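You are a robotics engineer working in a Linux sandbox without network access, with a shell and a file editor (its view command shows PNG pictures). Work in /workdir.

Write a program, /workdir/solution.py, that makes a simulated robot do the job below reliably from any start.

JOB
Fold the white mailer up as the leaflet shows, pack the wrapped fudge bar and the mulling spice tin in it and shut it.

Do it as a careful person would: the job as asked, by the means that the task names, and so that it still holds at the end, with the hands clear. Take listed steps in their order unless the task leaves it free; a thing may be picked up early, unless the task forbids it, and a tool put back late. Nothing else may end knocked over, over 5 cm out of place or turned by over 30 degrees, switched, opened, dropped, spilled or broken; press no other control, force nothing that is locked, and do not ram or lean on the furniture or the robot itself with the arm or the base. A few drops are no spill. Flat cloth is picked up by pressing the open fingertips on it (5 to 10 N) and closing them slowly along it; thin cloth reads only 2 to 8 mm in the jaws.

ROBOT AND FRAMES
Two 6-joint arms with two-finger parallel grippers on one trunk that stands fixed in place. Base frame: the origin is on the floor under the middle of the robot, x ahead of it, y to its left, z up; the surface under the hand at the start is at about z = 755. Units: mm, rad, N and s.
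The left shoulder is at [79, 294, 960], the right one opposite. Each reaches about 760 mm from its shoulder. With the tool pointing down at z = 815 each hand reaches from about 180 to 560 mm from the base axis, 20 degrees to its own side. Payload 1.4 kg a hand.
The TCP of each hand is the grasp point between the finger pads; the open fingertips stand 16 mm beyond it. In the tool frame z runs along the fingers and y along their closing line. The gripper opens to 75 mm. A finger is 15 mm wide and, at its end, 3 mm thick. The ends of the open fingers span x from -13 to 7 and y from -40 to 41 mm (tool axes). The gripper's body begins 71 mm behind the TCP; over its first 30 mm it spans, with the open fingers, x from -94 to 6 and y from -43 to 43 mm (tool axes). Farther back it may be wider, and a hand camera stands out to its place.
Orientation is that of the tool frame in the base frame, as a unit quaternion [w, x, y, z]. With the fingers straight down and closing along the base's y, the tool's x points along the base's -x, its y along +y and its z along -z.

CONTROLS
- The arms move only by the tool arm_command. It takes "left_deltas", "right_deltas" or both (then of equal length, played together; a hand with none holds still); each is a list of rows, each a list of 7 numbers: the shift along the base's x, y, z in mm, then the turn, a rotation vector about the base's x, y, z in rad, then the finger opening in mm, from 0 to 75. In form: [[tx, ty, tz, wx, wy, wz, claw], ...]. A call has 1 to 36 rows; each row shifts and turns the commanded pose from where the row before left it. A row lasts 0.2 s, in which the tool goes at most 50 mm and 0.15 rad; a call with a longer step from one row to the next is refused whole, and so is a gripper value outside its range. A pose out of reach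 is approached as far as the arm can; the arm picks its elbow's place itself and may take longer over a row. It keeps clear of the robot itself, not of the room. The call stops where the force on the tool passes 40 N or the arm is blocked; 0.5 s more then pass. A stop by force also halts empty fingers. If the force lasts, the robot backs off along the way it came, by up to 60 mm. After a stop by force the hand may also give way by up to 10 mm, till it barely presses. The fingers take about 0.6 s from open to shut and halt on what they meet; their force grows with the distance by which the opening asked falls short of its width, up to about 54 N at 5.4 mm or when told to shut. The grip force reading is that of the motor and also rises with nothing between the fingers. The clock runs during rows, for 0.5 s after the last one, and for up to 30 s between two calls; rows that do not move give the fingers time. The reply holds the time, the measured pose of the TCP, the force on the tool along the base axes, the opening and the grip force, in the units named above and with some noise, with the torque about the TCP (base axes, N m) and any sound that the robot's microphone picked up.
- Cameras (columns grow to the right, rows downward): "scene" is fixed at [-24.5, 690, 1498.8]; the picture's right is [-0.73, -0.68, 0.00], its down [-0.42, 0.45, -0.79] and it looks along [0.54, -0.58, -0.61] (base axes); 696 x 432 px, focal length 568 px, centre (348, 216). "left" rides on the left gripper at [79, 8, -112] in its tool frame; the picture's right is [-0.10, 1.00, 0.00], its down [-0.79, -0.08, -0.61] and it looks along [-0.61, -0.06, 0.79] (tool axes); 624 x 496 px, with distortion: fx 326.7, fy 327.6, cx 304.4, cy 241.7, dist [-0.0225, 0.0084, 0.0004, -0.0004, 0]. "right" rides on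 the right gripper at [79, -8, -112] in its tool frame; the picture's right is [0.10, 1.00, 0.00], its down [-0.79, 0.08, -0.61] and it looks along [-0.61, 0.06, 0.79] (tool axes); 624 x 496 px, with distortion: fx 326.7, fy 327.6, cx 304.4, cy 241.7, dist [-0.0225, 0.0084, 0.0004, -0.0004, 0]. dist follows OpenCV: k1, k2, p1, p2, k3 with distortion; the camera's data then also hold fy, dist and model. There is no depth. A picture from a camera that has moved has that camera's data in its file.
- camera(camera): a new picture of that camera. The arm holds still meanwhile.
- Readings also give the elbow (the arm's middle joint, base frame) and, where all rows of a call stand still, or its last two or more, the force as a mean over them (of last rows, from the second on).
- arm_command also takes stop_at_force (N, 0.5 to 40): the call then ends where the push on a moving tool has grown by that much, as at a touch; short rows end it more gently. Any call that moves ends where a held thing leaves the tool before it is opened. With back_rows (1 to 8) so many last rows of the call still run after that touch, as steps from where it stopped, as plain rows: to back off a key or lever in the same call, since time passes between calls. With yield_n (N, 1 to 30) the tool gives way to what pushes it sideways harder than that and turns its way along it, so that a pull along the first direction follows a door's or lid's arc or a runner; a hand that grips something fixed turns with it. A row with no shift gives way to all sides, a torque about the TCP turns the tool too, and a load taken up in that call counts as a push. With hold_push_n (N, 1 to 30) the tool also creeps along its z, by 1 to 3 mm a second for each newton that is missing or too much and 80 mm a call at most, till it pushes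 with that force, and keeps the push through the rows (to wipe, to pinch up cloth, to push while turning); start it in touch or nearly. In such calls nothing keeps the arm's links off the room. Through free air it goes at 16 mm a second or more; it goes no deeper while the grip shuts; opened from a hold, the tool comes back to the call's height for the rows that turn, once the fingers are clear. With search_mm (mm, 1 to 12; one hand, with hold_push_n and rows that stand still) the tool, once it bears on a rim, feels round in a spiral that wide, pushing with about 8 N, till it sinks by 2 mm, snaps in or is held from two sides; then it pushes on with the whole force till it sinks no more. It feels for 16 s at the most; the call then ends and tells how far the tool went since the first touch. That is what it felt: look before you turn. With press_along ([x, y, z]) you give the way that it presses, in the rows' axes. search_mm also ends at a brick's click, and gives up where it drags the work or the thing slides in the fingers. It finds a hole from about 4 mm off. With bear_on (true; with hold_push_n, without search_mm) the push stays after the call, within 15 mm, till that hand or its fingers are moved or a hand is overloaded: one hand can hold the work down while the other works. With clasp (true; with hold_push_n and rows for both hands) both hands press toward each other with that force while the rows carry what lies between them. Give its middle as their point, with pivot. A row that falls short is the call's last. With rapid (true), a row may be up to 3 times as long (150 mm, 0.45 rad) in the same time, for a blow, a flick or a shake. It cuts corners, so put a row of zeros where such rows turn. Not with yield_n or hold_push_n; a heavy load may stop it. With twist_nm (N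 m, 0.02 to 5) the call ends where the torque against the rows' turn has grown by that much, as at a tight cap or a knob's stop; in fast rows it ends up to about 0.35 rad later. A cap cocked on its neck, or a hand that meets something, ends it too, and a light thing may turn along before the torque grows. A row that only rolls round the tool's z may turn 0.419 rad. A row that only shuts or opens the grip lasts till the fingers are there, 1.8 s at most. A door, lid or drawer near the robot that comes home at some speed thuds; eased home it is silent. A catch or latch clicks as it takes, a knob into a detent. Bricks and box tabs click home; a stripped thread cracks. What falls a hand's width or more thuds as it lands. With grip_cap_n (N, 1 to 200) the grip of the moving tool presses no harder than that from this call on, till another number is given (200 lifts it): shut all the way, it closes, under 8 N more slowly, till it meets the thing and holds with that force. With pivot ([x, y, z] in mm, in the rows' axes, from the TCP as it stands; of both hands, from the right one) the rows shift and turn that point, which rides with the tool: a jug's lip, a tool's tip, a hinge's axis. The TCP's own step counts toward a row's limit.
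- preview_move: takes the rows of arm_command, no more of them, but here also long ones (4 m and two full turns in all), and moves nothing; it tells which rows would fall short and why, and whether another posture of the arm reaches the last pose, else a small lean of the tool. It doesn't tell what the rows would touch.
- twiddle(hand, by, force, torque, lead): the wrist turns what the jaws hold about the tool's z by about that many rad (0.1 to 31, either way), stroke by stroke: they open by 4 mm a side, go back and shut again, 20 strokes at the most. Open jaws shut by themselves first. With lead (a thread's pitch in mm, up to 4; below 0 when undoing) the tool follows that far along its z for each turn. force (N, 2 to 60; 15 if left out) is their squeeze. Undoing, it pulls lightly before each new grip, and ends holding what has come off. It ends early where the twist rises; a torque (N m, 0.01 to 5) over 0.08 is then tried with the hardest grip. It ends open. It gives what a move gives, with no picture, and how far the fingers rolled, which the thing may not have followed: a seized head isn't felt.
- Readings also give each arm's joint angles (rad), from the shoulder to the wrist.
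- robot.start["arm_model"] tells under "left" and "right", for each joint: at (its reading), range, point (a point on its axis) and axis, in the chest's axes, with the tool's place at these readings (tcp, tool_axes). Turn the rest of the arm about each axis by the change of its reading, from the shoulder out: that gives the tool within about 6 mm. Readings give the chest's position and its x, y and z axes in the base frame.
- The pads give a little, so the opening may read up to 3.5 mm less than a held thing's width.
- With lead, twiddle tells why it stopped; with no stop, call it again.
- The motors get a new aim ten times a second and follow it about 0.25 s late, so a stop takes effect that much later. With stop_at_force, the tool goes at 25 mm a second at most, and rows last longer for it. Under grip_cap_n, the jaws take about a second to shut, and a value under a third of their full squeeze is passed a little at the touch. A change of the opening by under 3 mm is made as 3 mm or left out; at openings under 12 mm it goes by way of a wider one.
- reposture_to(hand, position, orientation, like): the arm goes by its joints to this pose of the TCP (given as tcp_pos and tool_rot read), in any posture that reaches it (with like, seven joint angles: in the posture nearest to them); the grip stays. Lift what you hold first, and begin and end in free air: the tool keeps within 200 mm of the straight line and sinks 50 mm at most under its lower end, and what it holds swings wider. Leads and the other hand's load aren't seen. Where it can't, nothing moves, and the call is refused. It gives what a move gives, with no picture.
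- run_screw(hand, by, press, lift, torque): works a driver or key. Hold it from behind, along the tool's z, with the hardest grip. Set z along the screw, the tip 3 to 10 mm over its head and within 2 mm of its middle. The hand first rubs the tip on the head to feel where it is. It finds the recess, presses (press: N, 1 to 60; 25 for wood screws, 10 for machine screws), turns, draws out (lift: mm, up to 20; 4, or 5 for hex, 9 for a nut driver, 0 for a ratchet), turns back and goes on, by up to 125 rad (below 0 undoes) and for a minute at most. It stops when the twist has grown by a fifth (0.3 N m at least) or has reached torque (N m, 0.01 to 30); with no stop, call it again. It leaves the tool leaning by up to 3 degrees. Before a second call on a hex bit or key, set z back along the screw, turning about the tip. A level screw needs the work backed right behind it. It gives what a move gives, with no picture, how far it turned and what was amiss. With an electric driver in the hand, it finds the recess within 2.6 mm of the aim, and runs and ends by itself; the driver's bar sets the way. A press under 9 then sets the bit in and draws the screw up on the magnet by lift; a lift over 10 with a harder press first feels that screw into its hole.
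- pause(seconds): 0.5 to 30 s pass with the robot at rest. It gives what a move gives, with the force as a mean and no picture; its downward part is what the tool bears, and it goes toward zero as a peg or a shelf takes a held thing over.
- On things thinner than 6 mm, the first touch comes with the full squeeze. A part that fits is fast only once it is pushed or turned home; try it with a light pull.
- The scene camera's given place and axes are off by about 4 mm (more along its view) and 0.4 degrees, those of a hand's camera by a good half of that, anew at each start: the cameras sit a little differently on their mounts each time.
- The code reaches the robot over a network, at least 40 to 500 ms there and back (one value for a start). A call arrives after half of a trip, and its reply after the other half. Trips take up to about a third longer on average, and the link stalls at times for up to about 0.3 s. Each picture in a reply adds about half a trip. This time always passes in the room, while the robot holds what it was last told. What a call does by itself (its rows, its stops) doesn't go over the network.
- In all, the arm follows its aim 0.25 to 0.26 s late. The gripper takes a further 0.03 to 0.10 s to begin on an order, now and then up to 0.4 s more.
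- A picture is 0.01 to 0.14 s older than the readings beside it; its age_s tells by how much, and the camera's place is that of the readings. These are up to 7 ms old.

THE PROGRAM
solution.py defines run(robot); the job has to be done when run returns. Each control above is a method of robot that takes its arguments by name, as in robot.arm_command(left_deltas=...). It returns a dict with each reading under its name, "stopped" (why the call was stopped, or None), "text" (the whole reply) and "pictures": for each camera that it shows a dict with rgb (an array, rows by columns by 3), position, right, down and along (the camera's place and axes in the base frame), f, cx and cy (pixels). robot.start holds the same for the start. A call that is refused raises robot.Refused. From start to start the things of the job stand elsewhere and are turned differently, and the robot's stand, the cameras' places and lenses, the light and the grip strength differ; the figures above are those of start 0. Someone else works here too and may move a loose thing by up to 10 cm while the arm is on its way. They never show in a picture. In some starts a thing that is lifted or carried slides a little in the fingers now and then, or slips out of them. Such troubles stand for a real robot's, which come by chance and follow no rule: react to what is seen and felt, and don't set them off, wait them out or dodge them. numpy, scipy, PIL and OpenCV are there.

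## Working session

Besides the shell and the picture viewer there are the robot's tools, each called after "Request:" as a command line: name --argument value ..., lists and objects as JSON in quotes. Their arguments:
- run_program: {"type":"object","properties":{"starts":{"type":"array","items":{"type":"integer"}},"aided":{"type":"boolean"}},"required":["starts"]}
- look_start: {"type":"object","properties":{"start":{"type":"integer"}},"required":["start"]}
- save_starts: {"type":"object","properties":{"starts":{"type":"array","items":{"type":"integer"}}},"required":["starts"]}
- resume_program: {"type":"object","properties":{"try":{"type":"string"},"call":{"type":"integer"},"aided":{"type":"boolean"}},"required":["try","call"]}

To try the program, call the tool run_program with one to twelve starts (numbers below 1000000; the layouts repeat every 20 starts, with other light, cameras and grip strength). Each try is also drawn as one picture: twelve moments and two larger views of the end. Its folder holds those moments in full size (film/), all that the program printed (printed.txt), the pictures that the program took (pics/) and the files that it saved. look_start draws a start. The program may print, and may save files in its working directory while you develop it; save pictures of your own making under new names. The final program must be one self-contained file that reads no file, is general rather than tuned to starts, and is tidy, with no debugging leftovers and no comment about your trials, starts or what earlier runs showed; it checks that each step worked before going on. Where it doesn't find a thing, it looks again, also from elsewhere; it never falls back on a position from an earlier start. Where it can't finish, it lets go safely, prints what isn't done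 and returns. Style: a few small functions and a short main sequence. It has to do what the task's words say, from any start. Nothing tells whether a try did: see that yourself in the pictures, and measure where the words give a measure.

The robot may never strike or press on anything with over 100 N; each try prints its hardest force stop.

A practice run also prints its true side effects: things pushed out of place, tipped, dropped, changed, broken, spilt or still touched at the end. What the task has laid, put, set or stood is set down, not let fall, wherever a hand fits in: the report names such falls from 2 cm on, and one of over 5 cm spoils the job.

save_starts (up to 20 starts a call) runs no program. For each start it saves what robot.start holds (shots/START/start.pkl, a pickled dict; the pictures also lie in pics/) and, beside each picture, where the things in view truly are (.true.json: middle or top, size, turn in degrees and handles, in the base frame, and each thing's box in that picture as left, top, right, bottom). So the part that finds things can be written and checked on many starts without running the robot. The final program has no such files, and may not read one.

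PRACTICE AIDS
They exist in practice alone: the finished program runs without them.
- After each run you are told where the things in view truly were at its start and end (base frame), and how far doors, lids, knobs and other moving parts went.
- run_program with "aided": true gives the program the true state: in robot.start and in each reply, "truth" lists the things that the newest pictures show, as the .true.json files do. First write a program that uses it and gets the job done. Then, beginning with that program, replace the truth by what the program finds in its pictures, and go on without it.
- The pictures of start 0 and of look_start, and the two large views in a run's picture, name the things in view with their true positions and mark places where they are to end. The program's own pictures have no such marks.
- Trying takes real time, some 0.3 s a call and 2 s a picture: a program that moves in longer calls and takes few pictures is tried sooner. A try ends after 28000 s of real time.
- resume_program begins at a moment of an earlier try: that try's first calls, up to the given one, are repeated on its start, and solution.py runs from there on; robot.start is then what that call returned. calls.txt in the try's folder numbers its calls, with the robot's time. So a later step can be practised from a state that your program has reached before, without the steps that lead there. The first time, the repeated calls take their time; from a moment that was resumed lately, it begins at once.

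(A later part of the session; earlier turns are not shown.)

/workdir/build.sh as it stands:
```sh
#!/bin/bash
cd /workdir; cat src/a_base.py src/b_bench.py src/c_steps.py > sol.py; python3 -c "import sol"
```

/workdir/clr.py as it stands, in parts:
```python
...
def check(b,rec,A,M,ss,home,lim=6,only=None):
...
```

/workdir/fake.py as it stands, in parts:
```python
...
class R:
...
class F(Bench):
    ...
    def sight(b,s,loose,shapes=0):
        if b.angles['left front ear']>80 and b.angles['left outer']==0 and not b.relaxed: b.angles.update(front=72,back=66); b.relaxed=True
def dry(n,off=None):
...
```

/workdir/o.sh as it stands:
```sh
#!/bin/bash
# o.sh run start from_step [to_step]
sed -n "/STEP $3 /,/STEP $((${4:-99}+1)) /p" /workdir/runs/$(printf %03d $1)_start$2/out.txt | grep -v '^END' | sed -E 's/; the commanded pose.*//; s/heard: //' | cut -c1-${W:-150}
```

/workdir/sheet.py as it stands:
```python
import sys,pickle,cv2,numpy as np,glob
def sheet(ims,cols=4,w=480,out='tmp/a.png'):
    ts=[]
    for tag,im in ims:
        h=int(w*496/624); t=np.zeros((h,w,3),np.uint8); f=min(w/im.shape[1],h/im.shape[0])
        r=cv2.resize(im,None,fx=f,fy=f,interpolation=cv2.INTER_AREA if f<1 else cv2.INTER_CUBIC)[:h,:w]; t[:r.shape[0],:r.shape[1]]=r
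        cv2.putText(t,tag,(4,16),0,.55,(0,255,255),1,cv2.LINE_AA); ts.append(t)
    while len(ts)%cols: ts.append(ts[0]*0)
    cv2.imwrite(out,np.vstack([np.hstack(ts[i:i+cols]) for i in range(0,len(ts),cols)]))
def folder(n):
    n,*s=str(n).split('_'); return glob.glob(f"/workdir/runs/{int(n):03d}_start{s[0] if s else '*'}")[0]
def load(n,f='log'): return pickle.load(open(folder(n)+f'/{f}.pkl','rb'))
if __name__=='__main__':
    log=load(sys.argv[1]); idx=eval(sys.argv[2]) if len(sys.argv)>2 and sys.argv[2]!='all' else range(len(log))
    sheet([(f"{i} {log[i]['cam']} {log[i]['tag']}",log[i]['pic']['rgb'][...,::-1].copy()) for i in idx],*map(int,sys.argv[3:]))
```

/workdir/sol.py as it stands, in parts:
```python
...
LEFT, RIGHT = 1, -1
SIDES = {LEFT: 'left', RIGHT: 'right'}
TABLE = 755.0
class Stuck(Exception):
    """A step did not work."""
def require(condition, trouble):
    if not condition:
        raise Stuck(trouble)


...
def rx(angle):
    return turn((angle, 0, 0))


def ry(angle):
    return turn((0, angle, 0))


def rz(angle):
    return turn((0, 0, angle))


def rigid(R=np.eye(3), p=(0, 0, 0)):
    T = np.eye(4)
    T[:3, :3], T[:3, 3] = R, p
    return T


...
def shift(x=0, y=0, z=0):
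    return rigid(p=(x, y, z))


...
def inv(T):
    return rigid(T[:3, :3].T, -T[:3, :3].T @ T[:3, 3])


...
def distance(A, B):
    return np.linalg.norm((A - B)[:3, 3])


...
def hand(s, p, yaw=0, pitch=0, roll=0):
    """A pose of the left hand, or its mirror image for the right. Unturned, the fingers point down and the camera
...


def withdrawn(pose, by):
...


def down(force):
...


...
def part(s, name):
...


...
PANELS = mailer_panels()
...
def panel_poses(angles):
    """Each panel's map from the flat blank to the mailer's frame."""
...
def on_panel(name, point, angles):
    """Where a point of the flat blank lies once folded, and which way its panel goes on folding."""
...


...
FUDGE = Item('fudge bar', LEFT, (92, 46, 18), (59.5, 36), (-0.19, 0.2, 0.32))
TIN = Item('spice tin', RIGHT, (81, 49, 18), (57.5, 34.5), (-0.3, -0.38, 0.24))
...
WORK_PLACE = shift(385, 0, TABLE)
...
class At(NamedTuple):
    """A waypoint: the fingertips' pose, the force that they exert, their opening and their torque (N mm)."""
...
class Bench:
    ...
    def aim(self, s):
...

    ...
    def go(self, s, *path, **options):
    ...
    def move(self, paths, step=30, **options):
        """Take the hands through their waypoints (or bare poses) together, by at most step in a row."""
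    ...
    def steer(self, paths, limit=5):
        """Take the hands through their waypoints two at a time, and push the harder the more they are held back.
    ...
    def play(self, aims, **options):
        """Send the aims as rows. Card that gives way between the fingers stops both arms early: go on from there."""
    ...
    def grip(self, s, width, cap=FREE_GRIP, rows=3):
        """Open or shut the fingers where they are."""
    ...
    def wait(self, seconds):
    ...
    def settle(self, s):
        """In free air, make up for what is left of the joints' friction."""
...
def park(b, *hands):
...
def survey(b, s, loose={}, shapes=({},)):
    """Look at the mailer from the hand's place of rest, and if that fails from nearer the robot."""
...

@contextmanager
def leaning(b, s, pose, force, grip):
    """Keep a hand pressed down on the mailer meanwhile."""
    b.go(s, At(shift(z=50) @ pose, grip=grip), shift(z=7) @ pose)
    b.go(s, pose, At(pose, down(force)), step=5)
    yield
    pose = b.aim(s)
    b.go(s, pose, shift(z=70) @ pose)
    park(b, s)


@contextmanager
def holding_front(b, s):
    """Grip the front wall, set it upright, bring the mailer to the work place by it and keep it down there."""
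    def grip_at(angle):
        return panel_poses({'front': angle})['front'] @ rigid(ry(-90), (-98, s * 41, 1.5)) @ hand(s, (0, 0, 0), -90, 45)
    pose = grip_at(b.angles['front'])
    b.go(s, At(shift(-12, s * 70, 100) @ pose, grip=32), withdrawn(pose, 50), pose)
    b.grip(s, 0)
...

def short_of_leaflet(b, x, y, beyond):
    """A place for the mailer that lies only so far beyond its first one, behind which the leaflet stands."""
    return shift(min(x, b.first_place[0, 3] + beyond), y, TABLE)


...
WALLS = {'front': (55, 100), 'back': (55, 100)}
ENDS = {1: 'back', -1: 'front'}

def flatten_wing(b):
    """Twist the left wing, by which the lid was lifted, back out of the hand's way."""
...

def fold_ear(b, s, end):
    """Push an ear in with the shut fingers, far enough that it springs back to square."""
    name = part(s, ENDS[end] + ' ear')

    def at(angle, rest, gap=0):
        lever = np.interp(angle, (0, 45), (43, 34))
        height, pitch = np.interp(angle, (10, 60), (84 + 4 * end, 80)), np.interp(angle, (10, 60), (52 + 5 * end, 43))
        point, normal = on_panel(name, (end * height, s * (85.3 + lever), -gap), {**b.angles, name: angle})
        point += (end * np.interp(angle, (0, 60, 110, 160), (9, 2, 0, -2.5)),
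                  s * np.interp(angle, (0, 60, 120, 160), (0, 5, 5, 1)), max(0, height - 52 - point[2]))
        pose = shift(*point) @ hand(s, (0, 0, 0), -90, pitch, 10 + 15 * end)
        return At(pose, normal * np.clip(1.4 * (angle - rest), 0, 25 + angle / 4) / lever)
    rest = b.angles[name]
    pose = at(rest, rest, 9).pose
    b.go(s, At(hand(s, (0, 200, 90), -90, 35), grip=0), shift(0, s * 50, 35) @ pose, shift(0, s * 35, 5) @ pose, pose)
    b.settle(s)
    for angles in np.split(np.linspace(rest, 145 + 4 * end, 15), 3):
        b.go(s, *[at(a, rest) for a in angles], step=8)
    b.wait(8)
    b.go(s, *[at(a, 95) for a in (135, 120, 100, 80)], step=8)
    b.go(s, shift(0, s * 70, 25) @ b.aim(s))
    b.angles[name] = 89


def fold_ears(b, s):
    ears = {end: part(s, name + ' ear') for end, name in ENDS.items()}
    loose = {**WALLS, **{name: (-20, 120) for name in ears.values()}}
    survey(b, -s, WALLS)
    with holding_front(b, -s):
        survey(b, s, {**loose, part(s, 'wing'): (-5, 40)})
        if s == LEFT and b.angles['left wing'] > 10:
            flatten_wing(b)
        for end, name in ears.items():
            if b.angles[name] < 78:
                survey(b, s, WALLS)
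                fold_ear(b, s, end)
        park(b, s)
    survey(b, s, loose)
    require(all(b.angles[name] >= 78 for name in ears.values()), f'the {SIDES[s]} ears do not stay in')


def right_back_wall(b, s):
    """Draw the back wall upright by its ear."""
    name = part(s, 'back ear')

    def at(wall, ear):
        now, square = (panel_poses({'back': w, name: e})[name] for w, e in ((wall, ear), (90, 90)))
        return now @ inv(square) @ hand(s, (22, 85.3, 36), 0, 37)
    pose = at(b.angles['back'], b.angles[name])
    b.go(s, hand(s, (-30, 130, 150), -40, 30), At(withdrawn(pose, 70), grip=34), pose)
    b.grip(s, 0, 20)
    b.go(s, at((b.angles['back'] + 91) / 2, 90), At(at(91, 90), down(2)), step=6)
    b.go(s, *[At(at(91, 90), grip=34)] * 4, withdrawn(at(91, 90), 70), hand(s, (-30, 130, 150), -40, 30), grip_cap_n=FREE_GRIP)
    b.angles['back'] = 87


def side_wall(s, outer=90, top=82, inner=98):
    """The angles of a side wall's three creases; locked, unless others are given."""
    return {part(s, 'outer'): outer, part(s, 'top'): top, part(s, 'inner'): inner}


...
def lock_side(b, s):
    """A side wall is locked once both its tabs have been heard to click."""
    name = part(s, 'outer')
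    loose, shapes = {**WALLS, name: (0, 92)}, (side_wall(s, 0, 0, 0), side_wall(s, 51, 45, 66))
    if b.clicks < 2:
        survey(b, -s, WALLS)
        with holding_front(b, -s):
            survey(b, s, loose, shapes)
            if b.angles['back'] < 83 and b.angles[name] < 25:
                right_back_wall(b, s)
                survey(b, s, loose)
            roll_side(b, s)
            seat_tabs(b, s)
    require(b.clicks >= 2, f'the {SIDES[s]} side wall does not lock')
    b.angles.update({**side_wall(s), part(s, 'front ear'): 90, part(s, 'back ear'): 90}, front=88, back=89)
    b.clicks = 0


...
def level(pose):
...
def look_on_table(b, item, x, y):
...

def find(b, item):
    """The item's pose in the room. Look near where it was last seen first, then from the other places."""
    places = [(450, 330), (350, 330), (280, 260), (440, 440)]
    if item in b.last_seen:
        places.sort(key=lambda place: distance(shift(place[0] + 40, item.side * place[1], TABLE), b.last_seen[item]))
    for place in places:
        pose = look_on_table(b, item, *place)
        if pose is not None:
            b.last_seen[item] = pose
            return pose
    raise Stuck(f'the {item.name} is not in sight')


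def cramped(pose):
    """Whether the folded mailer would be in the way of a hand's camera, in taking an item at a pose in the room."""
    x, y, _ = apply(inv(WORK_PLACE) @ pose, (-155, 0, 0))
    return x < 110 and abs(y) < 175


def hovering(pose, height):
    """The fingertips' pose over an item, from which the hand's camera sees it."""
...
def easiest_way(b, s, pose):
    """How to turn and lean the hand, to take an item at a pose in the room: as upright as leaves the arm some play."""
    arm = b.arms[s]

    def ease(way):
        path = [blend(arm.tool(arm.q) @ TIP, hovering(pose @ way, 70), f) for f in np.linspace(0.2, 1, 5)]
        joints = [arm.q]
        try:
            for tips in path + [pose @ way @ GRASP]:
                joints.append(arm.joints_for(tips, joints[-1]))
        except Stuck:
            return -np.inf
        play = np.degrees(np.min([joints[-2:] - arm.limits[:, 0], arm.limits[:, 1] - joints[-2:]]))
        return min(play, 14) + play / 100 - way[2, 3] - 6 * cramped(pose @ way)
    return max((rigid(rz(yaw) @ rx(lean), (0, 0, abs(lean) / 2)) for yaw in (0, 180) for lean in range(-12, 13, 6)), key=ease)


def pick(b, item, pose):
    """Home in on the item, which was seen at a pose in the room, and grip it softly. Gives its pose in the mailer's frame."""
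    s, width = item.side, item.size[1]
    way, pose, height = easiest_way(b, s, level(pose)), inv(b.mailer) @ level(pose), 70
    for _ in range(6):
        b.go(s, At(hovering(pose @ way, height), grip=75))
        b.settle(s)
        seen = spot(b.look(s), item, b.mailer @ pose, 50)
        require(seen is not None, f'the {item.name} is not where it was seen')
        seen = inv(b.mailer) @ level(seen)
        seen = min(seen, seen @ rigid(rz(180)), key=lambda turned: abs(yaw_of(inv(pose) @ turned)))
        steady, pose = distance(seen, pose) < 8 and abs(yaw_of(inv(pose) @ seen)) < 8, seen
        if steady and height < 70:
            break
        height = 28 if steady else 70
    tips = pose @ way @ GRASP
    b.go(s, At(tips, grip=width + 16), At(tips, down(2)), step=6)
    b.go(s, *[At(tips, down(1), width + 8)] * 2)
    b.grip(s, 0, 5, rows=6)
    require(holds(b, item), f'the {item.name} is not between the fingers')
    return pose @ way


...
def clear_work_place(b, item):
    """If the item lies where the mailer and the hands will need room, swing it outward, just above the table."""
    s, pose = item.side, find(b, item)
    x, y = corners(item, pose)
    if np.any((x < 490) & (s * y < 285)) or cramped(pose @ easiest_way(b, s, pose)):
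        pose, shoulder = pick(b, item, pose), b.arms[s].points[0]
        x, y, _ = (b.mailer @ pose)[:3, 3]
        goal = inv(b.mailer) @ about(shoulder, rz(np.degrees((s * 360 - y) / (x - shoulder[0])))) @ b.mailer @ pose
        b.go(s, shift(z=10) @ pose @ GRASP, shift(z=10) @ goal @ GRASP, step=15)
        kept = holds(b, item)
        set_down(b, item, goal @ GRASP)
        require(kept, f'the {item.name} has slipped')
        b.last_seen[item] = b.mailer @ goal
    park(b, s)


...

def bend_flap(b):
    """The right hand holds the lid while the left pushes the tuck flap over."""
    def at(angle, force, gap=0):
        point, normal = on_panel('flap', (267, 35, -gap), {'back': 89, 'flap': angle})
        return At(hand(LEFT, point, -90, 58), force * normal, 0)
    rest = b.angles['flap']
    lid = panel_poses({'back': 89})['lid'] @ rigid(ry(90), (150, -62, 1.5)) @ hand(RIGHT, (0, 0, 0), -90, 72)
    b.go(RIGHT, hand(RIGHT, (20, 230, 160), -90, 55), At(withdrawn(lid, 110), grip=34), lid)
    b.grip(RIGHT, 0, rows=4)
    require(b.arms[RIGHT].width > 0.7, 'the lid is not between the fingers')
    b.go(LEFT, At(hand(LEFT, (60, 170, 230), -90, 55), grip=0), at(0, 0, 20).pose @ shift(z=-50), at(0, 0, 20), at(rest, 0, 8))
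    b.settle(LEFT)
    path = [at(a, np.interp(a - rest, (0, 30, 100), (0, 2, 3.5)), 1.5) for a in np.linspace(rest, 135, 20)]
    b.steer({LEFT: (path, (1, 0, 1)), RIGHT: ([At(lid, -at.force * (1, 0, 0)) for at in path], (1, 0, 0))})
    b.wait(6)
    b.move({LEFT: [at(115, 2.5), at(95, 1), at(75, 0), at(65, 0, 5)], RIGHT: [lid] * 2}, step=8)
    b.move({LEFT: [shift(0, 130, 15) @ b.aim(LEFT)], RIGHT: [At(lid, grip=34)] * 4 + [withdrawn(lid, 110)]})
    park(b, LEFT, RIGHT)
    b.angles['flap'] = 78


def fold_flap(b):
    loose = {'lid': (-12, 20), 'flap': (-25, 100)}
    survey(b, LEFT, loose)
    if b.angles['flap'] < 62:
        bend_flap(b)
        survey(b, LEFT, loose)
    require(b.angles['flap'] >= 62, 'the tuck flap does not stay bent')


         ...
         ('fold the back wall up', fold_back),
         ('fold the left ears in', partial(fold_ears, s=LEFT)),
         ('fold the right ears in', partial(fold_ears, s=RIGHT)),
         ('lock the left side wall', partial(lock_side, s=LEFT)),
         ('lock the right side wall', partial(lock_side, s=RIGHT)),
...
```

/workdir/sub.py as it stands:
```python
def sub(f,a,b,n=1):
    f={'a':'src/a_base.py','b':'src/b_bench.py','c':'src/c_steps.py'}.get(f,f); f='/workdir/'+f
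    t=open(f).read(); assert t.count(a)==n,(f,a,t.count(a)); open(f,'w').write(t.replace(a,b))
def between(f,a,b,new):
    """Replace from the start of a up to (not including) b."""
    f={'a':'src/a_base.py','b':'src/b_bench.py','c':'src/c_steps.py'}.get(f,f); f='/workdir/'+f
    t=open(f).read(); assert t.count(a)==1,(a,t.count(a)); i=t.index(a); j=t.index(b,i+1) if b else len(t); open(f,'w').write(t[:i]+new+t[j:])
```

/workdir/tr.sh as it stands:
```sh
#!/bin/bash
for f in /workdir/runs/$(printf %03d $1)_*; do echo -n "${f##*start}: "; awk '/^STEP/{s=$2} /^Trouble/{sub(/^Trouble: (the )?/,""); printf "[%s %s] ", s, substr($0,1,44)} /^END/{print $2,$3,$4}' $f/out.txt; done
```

```bash
cd /workdir; ./tr.sh 68; grep -h "STOP\|TEXT" runs/068_*/out.txt | grep -v "click\|left the tool" | cut -c1-200;  ./o.sh 68 150 1 2 | cut -c1-200; ./o.sh 68 150 10 | cut -c1-200 | head -12; python3 tmp/q2.py 68
```

```text
141: [6 left ears do not stay in] all done 482
143: [6 left ears do not stay in] all done 484
144: [6 left ears do not stay in] all done 482
146: [6 left ears do not stay in] [6 left ears do not stay in] [14 right wing does not stay in] all done 545
148: [4 front wall does not stand] [6 left ears do not stay in] [6 left ears do not stay in] [7 right ears do not stay in] all done 575
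150: [6 left ears do not stay in] [6 left ears do not stay in] [10 left hand cannot reach [555. 576. 838.]] [10 left hand cannot reach [570. 585. 856.]] [10 left hand cannot reach [567. 583. 855.]] FAILED 10 pack
151: [6 left ears do not stay in] all done 509
154: [6 left ears do not stay in] all done 478
156: [4 front wall stays flat] [6 left ears do not stay in] [7 right ears do not stay in] all done 556
157: [3 left wing stays flat] [6 left ears do not stay in] all done 539
STEP 1 find the fudge bar call 32 t45 real73
 #9 34 look_on_table:1175 fudge bar [581. 502. 758.] y152 true [585. 492. 764.] y151.0 t0
STEP 2 find the spice tin call 35 t54 real86
 #10 37 look_on_table:1175 spice tin [ 559. -237.  756.] y81 true [ 558. -237.  764.] y-100.0 t0
STEP 3 raise the lid call 38 t62 real95
STEP 10 pack the fudge bar call 357 t678 real1585
 #54 359 pack:1299 L 0.82 0.81 M385,2,-0 d3,3 err6,5,2 h-1
 #55 361 look_inside:1163 L 0.71 0.73 0.72 0.73 M383,1,-1 d-2,-1 err4,4,1 h-3 front=89/89 lid=-0/-1
 #55 361 look_inside:1164 fudge bar None true [585. 492. 764.] y151.0 t0
 #56 364 look_on_table:1175 fudge bar [578. 506. 756.] y152 true [585. 492. 764.] y151.0 t0
 #57 368 pick:1226 fudge bar [580. 504. 757.] y-29 true [585. 492. 764.] y151.0 t0
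 #58 372 pick:1226 fudge bar [579. 584. 759.] y-31 true [586. 571. 764.] y148.0 t0
Trouble: the left hand cannot reach [555. 576. 838.]
 #59 380 pack:1299 L 0.82 M383,1,-1 d1,1 err4,4,1 h-2
 #60 382 look_inside:1163 L 0.74 0.75 0.74 0.75 M382,0,-1 d-1,-1 err3,3,1 h-3 front=88/89 lid=-1/-1
 #60 382 look_inside:1164 fudge bar None true [586. 571. 764.] y148.0 t0
 #61 385 look_on_table:1175 fudge bar [579. 585. 757.] y148 true [586. 571. 764.] y148.0 t0
68_151 199 fold_ear:1046 the right forearm leant on something, up to 5 N
68_151 207 fold_ear:1043 the right forearm leant on something, up to 5 N
68_151 208 fold_ear:1043 the right forearm leant on something, up to 5 N
68_151 209 fold_ear:1044 the right forearm leant on something, up to 4 N
68_156 214 fold_ear:1045 the right forearm leant on something, up to 7 N
68_156 215 fold_ear:1046 the right forearm leant on something, up to 4 N
```

```bash
cd /workdir; for s in 141 143 144 146 148 150 151 154 156 157; do ./o.sh 68 $s 6 8 | grep -B1 "^Trouble" | grep -v "Trouble\|^--" | sed "s/^.*h-\?[0-9]* /$s /" ; done; python3 tmp/calls.py "[('68_141',165,190),('68_151',196,210)]" "M back LW LBE LFE lid"
```

```text
141 front=87/88 back=88/88 LFE=93/94 LBE=1/2
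143 front=87/88 back=88/88 LFE=88/92 LBE=1/2
144 front=87/87 back=86/88 LFE=88/91 LBE=2/2
146 front=87/88 back=87/87 LFE=88/90 LBE=1/2
146 front=88/88 back=73/74 LFE=91/90 LBE=72/75
148 front=87/88 back=86/87 LFE=90/94 LBE=1/1
148 front=87/88 back=72/73 LFE=95/94 LBE=73/75
148 front=87/88 back=87/87 RFE=86/88 RBE=14/15
150 front=88/88 back=87/88 LFE=91/93 LBE=1/2
150 front=88/88 back=70/72 LFE=91/93 LBE=76/78
151 front=85/86 back=86/87 LFE=89/92 LBE=2/2
154 front=88/88 back=88/88 LFE=89/91 LBE=1/2
156 front=85/85 back=85/87 LFE=88/89 LBE=2/2
156 front=88/88 back=85/87 RFE=93/94 RBE=2/2
157 front=87/88 back=88/88 LFE=89/92 LBE=1/2
68_141
165 fold_ears:1060 L[-14. 217. 205.] tr[ 4. -2.  0.] w74.5/75 F0 M381,1,1 y-1 back=88 LFE=-13 LW=-1  
167 fold_ear:1040 L[ 85. 124.  36.] tr[ 2. -0.  0.] w0.0/0 F40 M381,1,1 y-1 back=88 LBE=-16 LW=-1  
168 fold_ear:1041 L[ 88. 124.  37.] tr[-2. -0. -1.] w0.0/0 F40 M381,1,1 y-1 back=88 LBE=-16 LW=-1  
169 fold_ear:1041 L[ 87. 123.  36.] tr[-0.  0. -0.] w0.0/0 F40 M381,1,0 y-1 back=88 LBE=-16 LW=-1  
170 fold_ear:1043 L[ 50. 126.  35.] tr[-7. -6. -3.] w0.0/0 F40 M381,1,0 y-1 back=99 LBE=15 LFE=-13 LW=-1  
171 fold_ear:1043 L[ 53. 116.  41.] tr[-32. -24. -12.] w0.0/0 F40 M383,-3,1 y-2 back=101 LBE=16 LFE=-13 LW=-1  
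172 fold_ear:1043 L[76. 86. 48.] tr[-41. -27. -20.] w0.0/0 F40 M384,-8,0 y-4 back=89 LBE=15 LFE=-13 LW=-13  
174 fold_ear:1045 L[50. 93. 50.] tr[-27.   4. -22.] w0.0/0 F40 M380,-5,3 y-1 back=105 LBE=17 LFE=-13 LW=-20 lid=-5  
175 fold_ear:1046 L[ 22. 169.  54.] tr[ 1. -2. -0.] w0.0/0 F40 M379,-3,1 y-1 back=89 LBE=2 LFE=-13 LW=-3  
176 fold_ears:1060 L[-12. 217. 204.] tr[ 2. -2.  1.] w74.9/75 F0 M379,-3,1 y-1 back=88 LFE=-13 LW=-3  
178 fold_ear:1040 L[-86. 126.  26.] tr[ 3. -1.  2.] w0.0/0 F40 M379,-3,1 y-1 back=88 LFE=-13  
179 fold_ear:1041 L[-85. 126.  26.] tr[ 2. -1.  2.] w0.0/0 F40 M379,-2,1 y-1 back=88 LFE=-13  
180 fold_ear:1041 L[-82. 125.  30.] tr[-1. -0. -2.] w0.0/0 F40 M379,-2,1 y-1 back=88 LFE=-13  
181 fold_ear:1043 L[-44. 122.  29.] tr[ 2. -2. -1.] w0.0/0 F40 M379,-3,1 y-1 back=88 LBE=2 LFE=33 LW=-3  
182 fold_ear:1043 L[-22.  93.  29.] tr[-0.  1. -0.] w0.0/0 F40 M379,-3,1 y-1 back=88 LBE=2 LFE=95 LW=-3  
183 fold_ear:1043 L[-38.  61.  27.] tr[8. 1. 1.] w0.0/0 F40 M379,-3,1 y-1 back=88 LBE=2 LFE=158 LW=-3  
185 fold_ear:1045 L[-24.  98.  27.] tr[ 2. -1.  1.] w0.0/0 F40 M379,-2,1 y-1 back=88 LBE=2 LFE=94 LW=-3  
186 fold_ear:1046 L[-23. 170.  54.] tr[ 0. -2. -0.] w0.0/0 F40 M379,-2,1 y-1 back=88 LBE=2 LFE=94 LW=-3  
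187 fold_ears:1062 L[-12. 216. 206.] tr[ 2. -1. -1.] w74.5/75 F0 M379,-2,1 y-1 back=88 LFE=94 LW=-3  
188 holding_f:842 R[ -64. -111.  145.] tr[ 0. -1.  1.] w29.6/30 F0 M380,-1,0 y-1 back=88 LW=-3  
189 holding_f:843 R[ -11. -214.  203.] tr[ 1. -1.  2.] w74.5/75 F0 M380,-1,0 y-1 back=88 LBE=2 LFE=94 LW=-3  
190 fold_ears:1063 L[-12. 216. 207.] tr[ 2. -1. -2.] w74.5/75 F0 M380,-1,0 y-1 back=88 LBE=2 LFE=94 LW=-3  
68_151
196 fold_ear:1043 L[76. 86. 50.] tr[-41. -27. -21.] w0.0/0 F45 M389,-13,0 y-3 back=86 LBE=15 LFE=-12 LW=-10 lid=-1  
198 fold_ear:1045 L[42. 92. 47.] tr[-19.   6. -18.] w0.0/0 F46 M371,-15,0 y0 back=100 LBE=13 LFE=-12 LW=-15 lid=-1  
199 fold_ear:1046 L[ 24. 167.  55.] tr[-1.  1. -0.] w0.0/0 F46 M371,-14,0 y0 back=100 LBE=2 LFE=-12 LW=-3  
200 fold_ears:1060 L[ -9. 214. 206.] tr[-1.  1. -1.] w75.0/75 F0 M371,-14,0 y0 back=100 LFE=-12 LW=-3  
202 fold_ears:1060 L[ -8. 214. 207.] tr[-2.  1. -2.] w75.0/75 F0 M371,-14,0 y0 back=100 LFE=-12 LW=-3  
204 fold_ear:1040 L[-85. 125.  28.] tr[3. 0. 0.] w0.0/0 F42 M371,-14,0 y0 back=100 LFE=-12  
205 fold_ear:1041 L[-82. 125.  28.] tr[-0.  0.  0.] w0.0/0 F42 M371,-14,0 y0 back=100 LFE=-12  
206 fold_ear:1043 L[-43. 122.  28.] tr[ 2. -2. -0.] w0.0/0 F41 M371,-14,0 y0 back=100 LBE=2 LFE=36 LW=-3  
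207 fold_ear:1043 L[-22.  95.  30.] tr[ 1. -1. -2.] w0.0/0 F42 M371,-14,0 y0 back=99 LBE=2 LFE=97 LW=-4  
208 fold_ear:1043 L[-36.  64.  29.] tr[ 6. -1. -1.] w0.0/0 F41 M371,-14,0 y0 back=98 LBE=2 LFE=155 LW=-3 lid=1  
210 fold_ear:1045 L[-21.  98.  28.] tr[-1. -1.  0.] w0.0/0 F42 M371,-14,0 y0 back=98 LBE=2 LFE=95 LW=-3  
```

```bash
cd /workdir; python3 - <<'E'
from sub import *
sub('c','''def short_of_leaflet(''','''@contextmanager
def holding_lid(b, s, force):
    """Grip the raised lid from the side, set the back wall upright by it and keep it pressed down."""
    def grip_at(angles):
        return panel_poses(angles)['lid'] @ rigid(ry(90), (150, s * 62, 1.5)) @ hand(s, (0, 0, 0), -90, 72)
    pose = grip_at(b.angles)
    b.go(s, hand(s, (20, 230, 160), -90, 55), At(withdrawn(pose, 110), grip=34), pose)
    b.grip(s, 0, rows=4)
    require(b.arms[s].width > 0.7, 'the lid is not between the fingers')
    b.angles.update(back=89, lid=0)
    b.go(s, At(grip_at(b.angles), down(force)), step=8)
    yield
    pose = b.aim(s)
    b.go(s, pose, *[At(pose, grip=34)] * 4, withdrawn(pose, 110))
    park(b, s)


def short_of_leaflet(''')
between('c','def fold_ear(','def right_back_wall','''def push_ear(b, s, end):
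    """Push an ear in with the shut fingers, far enough that it springs back to square."""
    name = part(s, ENDS[end] + ' ear')

    def at(angle, rest, gap=0):
        lever = np.interp(angle, (0, 45), (43, 34))
        height, pitch = np.interp(angle, (10, 60), (84 + 4 * end, 80)), np.interp(angle, (10, 60), (52 + 5 * end, 43))
        point, normal = on_panel(name, (end * height, s * (85.3 + lever), -gap), {**b.angles, name: angle})
        point += (end * np.interp(angle, (0, 60, 110, 160), (9, 2, 0, -2.5)),
                  s * np.interp(angle, (0, 60, 120, 160), (0, 5, 5, 1)), max(0, height - 52 - point[2]))
        pose = shift(*point) @ hand(s, (0, 0, 0), -90, pitch, 10 + 15 * end)
        return At(pose, normal * np.clip(1.4 * (angle - rest), 0, 25 + angle / 4) / lever)
    rest = b.angles[name]
    pose = at(rest, rest, 9).pose
    b.go(s, At(hand(s, (0, 200, 90), -90, 35), grip=0), shift(0, s * 50, 35) @ pose, shift(0, s * 35, 5) @ pose, pose)
    b.settle(s)
    for angles in np.split(np.linspace(rest, 145 + 4 * end, 15), 3):
        b.go(s, *[at(a, rest) for a in angles], step=8)
    b.wait(8)
    b.go(s, *[at(a, 95) for a in (135, 120, 100, 80)], step=8)
    b.go(s, shift(0, s * 70, 25) @ b.aim(s))
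    b.angles[name] = 89


def fold_ear(b, s, end):
    """The other hand keeps the ear's wall upright meanwhile."""
    name = part(s, ENDS[end] + ' ear')
    loose = {**WALLS, name: (-20, 120)}
    survey(b, -s, WALLS)
    with holding_lid(b, -s, 7) if end > 0 else holding_front(b, -s):
        survey(b, s, {**loose, part(s, 'wing'): (-5, 40)})
        if s == LEFT and b.angles['left wing'] > 10:
            flatten_wing(b)
            survey(b, s, WALLS)
        if b.angles[name] < 78:
            push_ear(b, s, end)
            survey(b, s, loose, ({}, {name: 20}))
    require(b.angles[name] >= 78, f'the {name} does not stay in')


''')
between('c','def right_back_wall','def side_wall','')
sub('c','''        survey(b, -s, WALLS)
        with holding_front(b, -s):
            survey(b, s, loose, shapes)
            if b.angles['back'] < 83 and b.angles[name] < 25:
                right_back_wall(b, s)
                survey(b, s, loose)
''','''        survey(b, -s, WALLS)
        if b.angles['back'] < 83:
            with holding_lid(b, -s, 7):
                b.wait(2)
            survey(b, -s, WALLS)
        with holding_front(b, -s):
            survey(b, s, loose, shapes)
''')
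sub('c','''    name = part(s, 'outer')
    loose, shapes = {**WALLS, name: (0, 92)},''','''    loose, shapes = {**WALLS, part(s, 'outer'): (0, 92)},''')
sub('c','''         ('fold the left ears in', partial(fold_ears, s=LEFT)),
         ('fold the right ears in', partial(fold_ears, s=RIGHT)),
''','''         *[(f'fold the {SIDES[s]} {ENDS[end]} ear in', partial(fold_ear, s=s, end=end)) for end in ENDS for s in SIDES],
''')
sub('c',"ENDS = {1: 'back', -1: 'front'}","ENDS = {-1: 'front', 1: 'back'}")
# reach
between('c','def find(b, item)','def cramped','''def search(b, item):
    """The item's pose in the room. Look near where it was last seen first, then from the other places."""
    places = [(450, 330), (350, 330), (280, 260), (440, 440)]
    if item in b.last_seen:
        places.sort(key=lambda place: distance(shift(place[0] + 40, item.side * place[1], TABLE), b.last_seen[item]))
    for place in places:
        pose = look_on_table(b, item, *place)
        if pose is not None:
            b.last_seen[item] = pose
            return pose
    raise Stuck(f'the {item.name} is not in sight')


def draw_nearer(b, item, pose):
    """Slide the item, which lies at a pose in the room, toward the shoulder under the fingertips."""
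    s = item.side
    x, y, _ = pose[:3, 3] - b.arms[s].points[0]
    top = inv(b.mailer) @ rigid(rz(np.degrees(np.arctan2(y, x))), (*pose[:2, 3], TABLE + item.size[2]))

    def at(x, z, force=0):
        return At(top @ hand(LEFT, (x, 0, z), 0, 40), force * (top[:3, :3] @ (-0.4, 0, -1)), 14)
    b.go(s, at(-60, 60), at(-5, 10))
    b.settle(s)
    b.go(s, at(-5, 0), at(-5, 0, 3), at(-85, 0, 3), at(-85, 0), step=6)
    b.go(s, at(-95, 60))


def find(b, item):
    """The item's pose in the room, once it lies where the hand can take it."""
    for _ in range(3):
        pose = search(b, item)
        if easiest_way(b, item.side, level(pose)) is not None:
            return pose
        draw_nearer(b, item, pose)
    raise Stuck(f'the {item.name} lies out of reach')


''')
sub('c','''            return -np.inf
''','''            return 0
''')
sub('c','''        return min(play, 14) + play / 100 - way[2, 3] - 6 * cramped(pose @ way)
    return max((rigid(rz(yaw) @ rx(lean), (0, 0, abs(lean) / 2)) for yaw in (0, 180) for lean in range(-12, 13, 6)), key=ease)
''','''        return (play > 4) * (10 + min(play, 14) + play / 100 - way[2, 3] - 6 * cramped(pose @ way))
    way = max((rigid(rz(yaw) @ rx(lean), (0, 0, abs(lean) / 2)) for yaw in (0, 180) for lean in (0, 6, -6)), key=ease)
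    return way if ease(way) else None
''')
sub('c','''as upright as leaves the arm some play."""''','''as upright as leaves the arm some play.
    Gives None if it is out of reach."""''')
sub('c','''    for _ in range(6):
        b.go(s, At(hovering(''','''    require(way is not None, f'the {item.name} lies out of reach')
    for _ in range(6):
        b.go(s, At(hovering(''')
sub('c','cramped(pose @ easiest_way(b, s, pose))','cramped(pose @ easiest_way(b, s, level(pose)))')
between('c','def bend_flap','def fold_flap','''def bend_flap(b):
    """The right hand holds the lid while the left pushes the tuck flap over."""
    def at(angle, force, gap=0):
        point, normal = on_panel('flap', (267, 35, -gap), {'back': 89, 'flap': angle})
        return At(hand(LEFT, point, -90, 58), force * normal, 0)
    rest = b.angles['flap']
    with holding_lid(b, RIGHT, 0):
        lid = b.aim(RIGHT)
        b.go(LEFT, At(hand(LEFT, (60, 170, 230), -90, 55), grip=0), withdrawn(at(0, 0, 20).pose, 50), at(0, 0, 20), at(rest, 0, 8))
        b.settle(LEFT)
        path = [at(a, np.interp(a - rest, (0, 30, 100), (0, 2, 3.5)), 1.5) for a in np.linspace(rest, 135, 20)]
        b.steer({LEFT: (path, (1, 0, 1)), RIGHT: ([At(lid, -at.force * (1, 0, 0)) for at in path], (1, 0, 0))})
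        b.wait(6)
        b.move({LEFT: [at(115, 2.5), at(95, 1), at(75, 0), at(65, 0, 5)], RIGHT: [lid] * 2}, step=8)
        b.go(LEFT, shift(0, 130, 15) @ b.aim(LEFT))
        park(b, LEFT)
    b.angles['flap'] = 78


''')
sub('fake.py',"        if b.angles['left front ear']>80 and b.angles['left outer']==0 and not b.relaxed: b.angles.update(front=72,back=66); b.relaxed=True","        pass")
E
./build.sh; export OMP_NUM_THREADS=1; python3 clr.py "" 15 | grep -i "_ear\|holding_lid\|bend_flap\|STUCK" | cut -c1-330; python3 fake.py r 15 10; cat > tmp/r3.py <<'E'
import sys; sys.path.insert(0,'/workdir')
import fake,sol,numpy as np,clr
from sol import *
b=fake.F(fake.R(10)); b.log=[]; b.held={1:False,-1:False}; b.home=(425,130); b.mailer=WORK_PLACE
for it,(x,y,yaw) in((FUDGE,(586,571,148)),(FUDGE,(680,530,148)),(FUDGE,(660,560,100)),(FUDGE,(500,600,0)),(TIN,(680,-230,90)),(TIN,(640,-230,90)),(TIN,(600,-230,90)),(TIN,(690,-290,-66)),(TIN,(650,-160,90))):
    s=it.side; b.go(s,At(inv(b.mailer) @ hand(s, (440,440, TABLE + 180), pitch=10), grip=0)); pose=rigid(rz(yaw),(x,y,TABLE)); w=easiest_way(b,s,pose); b.log=[]
    try: draw_nearer(b,it,pose); m=np.min([r[s][2] for l in b.log for r in l[2]],0); o=clr.check(b,[r for l in b.log for r in l[2]],dict.fromkeys(PANELS,0),b.mailer,[s],b.home,14)
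    except Stuck as e: m=e; o=''
    print(x,y,yaw,None if w is None else w[2,3]*2,m,o)
E
python3 tmp/r3.py
```

```text
   holding_lid:852 R body/right wing 5; L body/left wing 5
   holding_lid:853 R fin+1/lid 0; R fin+1/right wing 0; R fin-1/lid 0; R fin-1/right wing -1; R body/right wing 5; L fin+1/lid 0; L fin+1/left wing -1; L fin-1/lid 0; L fin-1/left wing 0; L body/left wing 5
   holding_lid:856 R fin+1/lid 0; R fin+1/right wing -6; R fin-1/lid 0; R fin-1/right wing -1; R body/right wing 5; L fin+1/lid 0; L fin+1/left wing -1; L fin-1/lid 0; L fin-1/left wing 0; L body/left wing 5
   holding_lid:859 R fin+1/lid 0; R fin+1/right wing 0; R fin-1/lid 0; R fin-1/right wing -1; R body/right wing 5; L fin+1/lid 0; L fin+1/left wing -1; L fin-1/lid 0; L fin-1/left wing 0; L body/left wing 5
   bend_flap:1344 L fin-1/flap 2
   bend_flap:1347 L fin+1/flap 2; L fin-1/flap 2; R fin+1/lid 0; R fin+1/right wing 0; R fin-1/lid 0; R fin-1/right wing -1; R body/right wing 5
   bend_flap:1349 R fin+1/lid 0; R fin+1/right wing 0; R fin-1/lid 0; R fin-1/right wing -1; R body/right wing 5
start 15 calls 331 rows 2075
  limits
start 10 calls 322 rows 2039
  limits
586 571 148 6.0 [121.  62.  70.  27.  85. 101.] {}
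680 530 148 None [127.  38.  25.  25.  84. 101.] {}
660 560 100 None [125.  43.  35.  25.  85. 101.] {}
500 600 0 0.0 [114.  74.  52.  27.  85. 101.] {}
680 -230 90 None [132.  54.  57.  25.  84. 101.] {}
640 -230 90 None [132.  64.  67.  26.  83. 101.] {}
600 -230 90 6.0 [131.  71.  56.  26.  83. 101.] {}
690 -290 -66 None [131.  52.  54.  25.  84. 101.] {}
650 -160 90 None [132.  59.  67.  25.  83. 101.] {}
```

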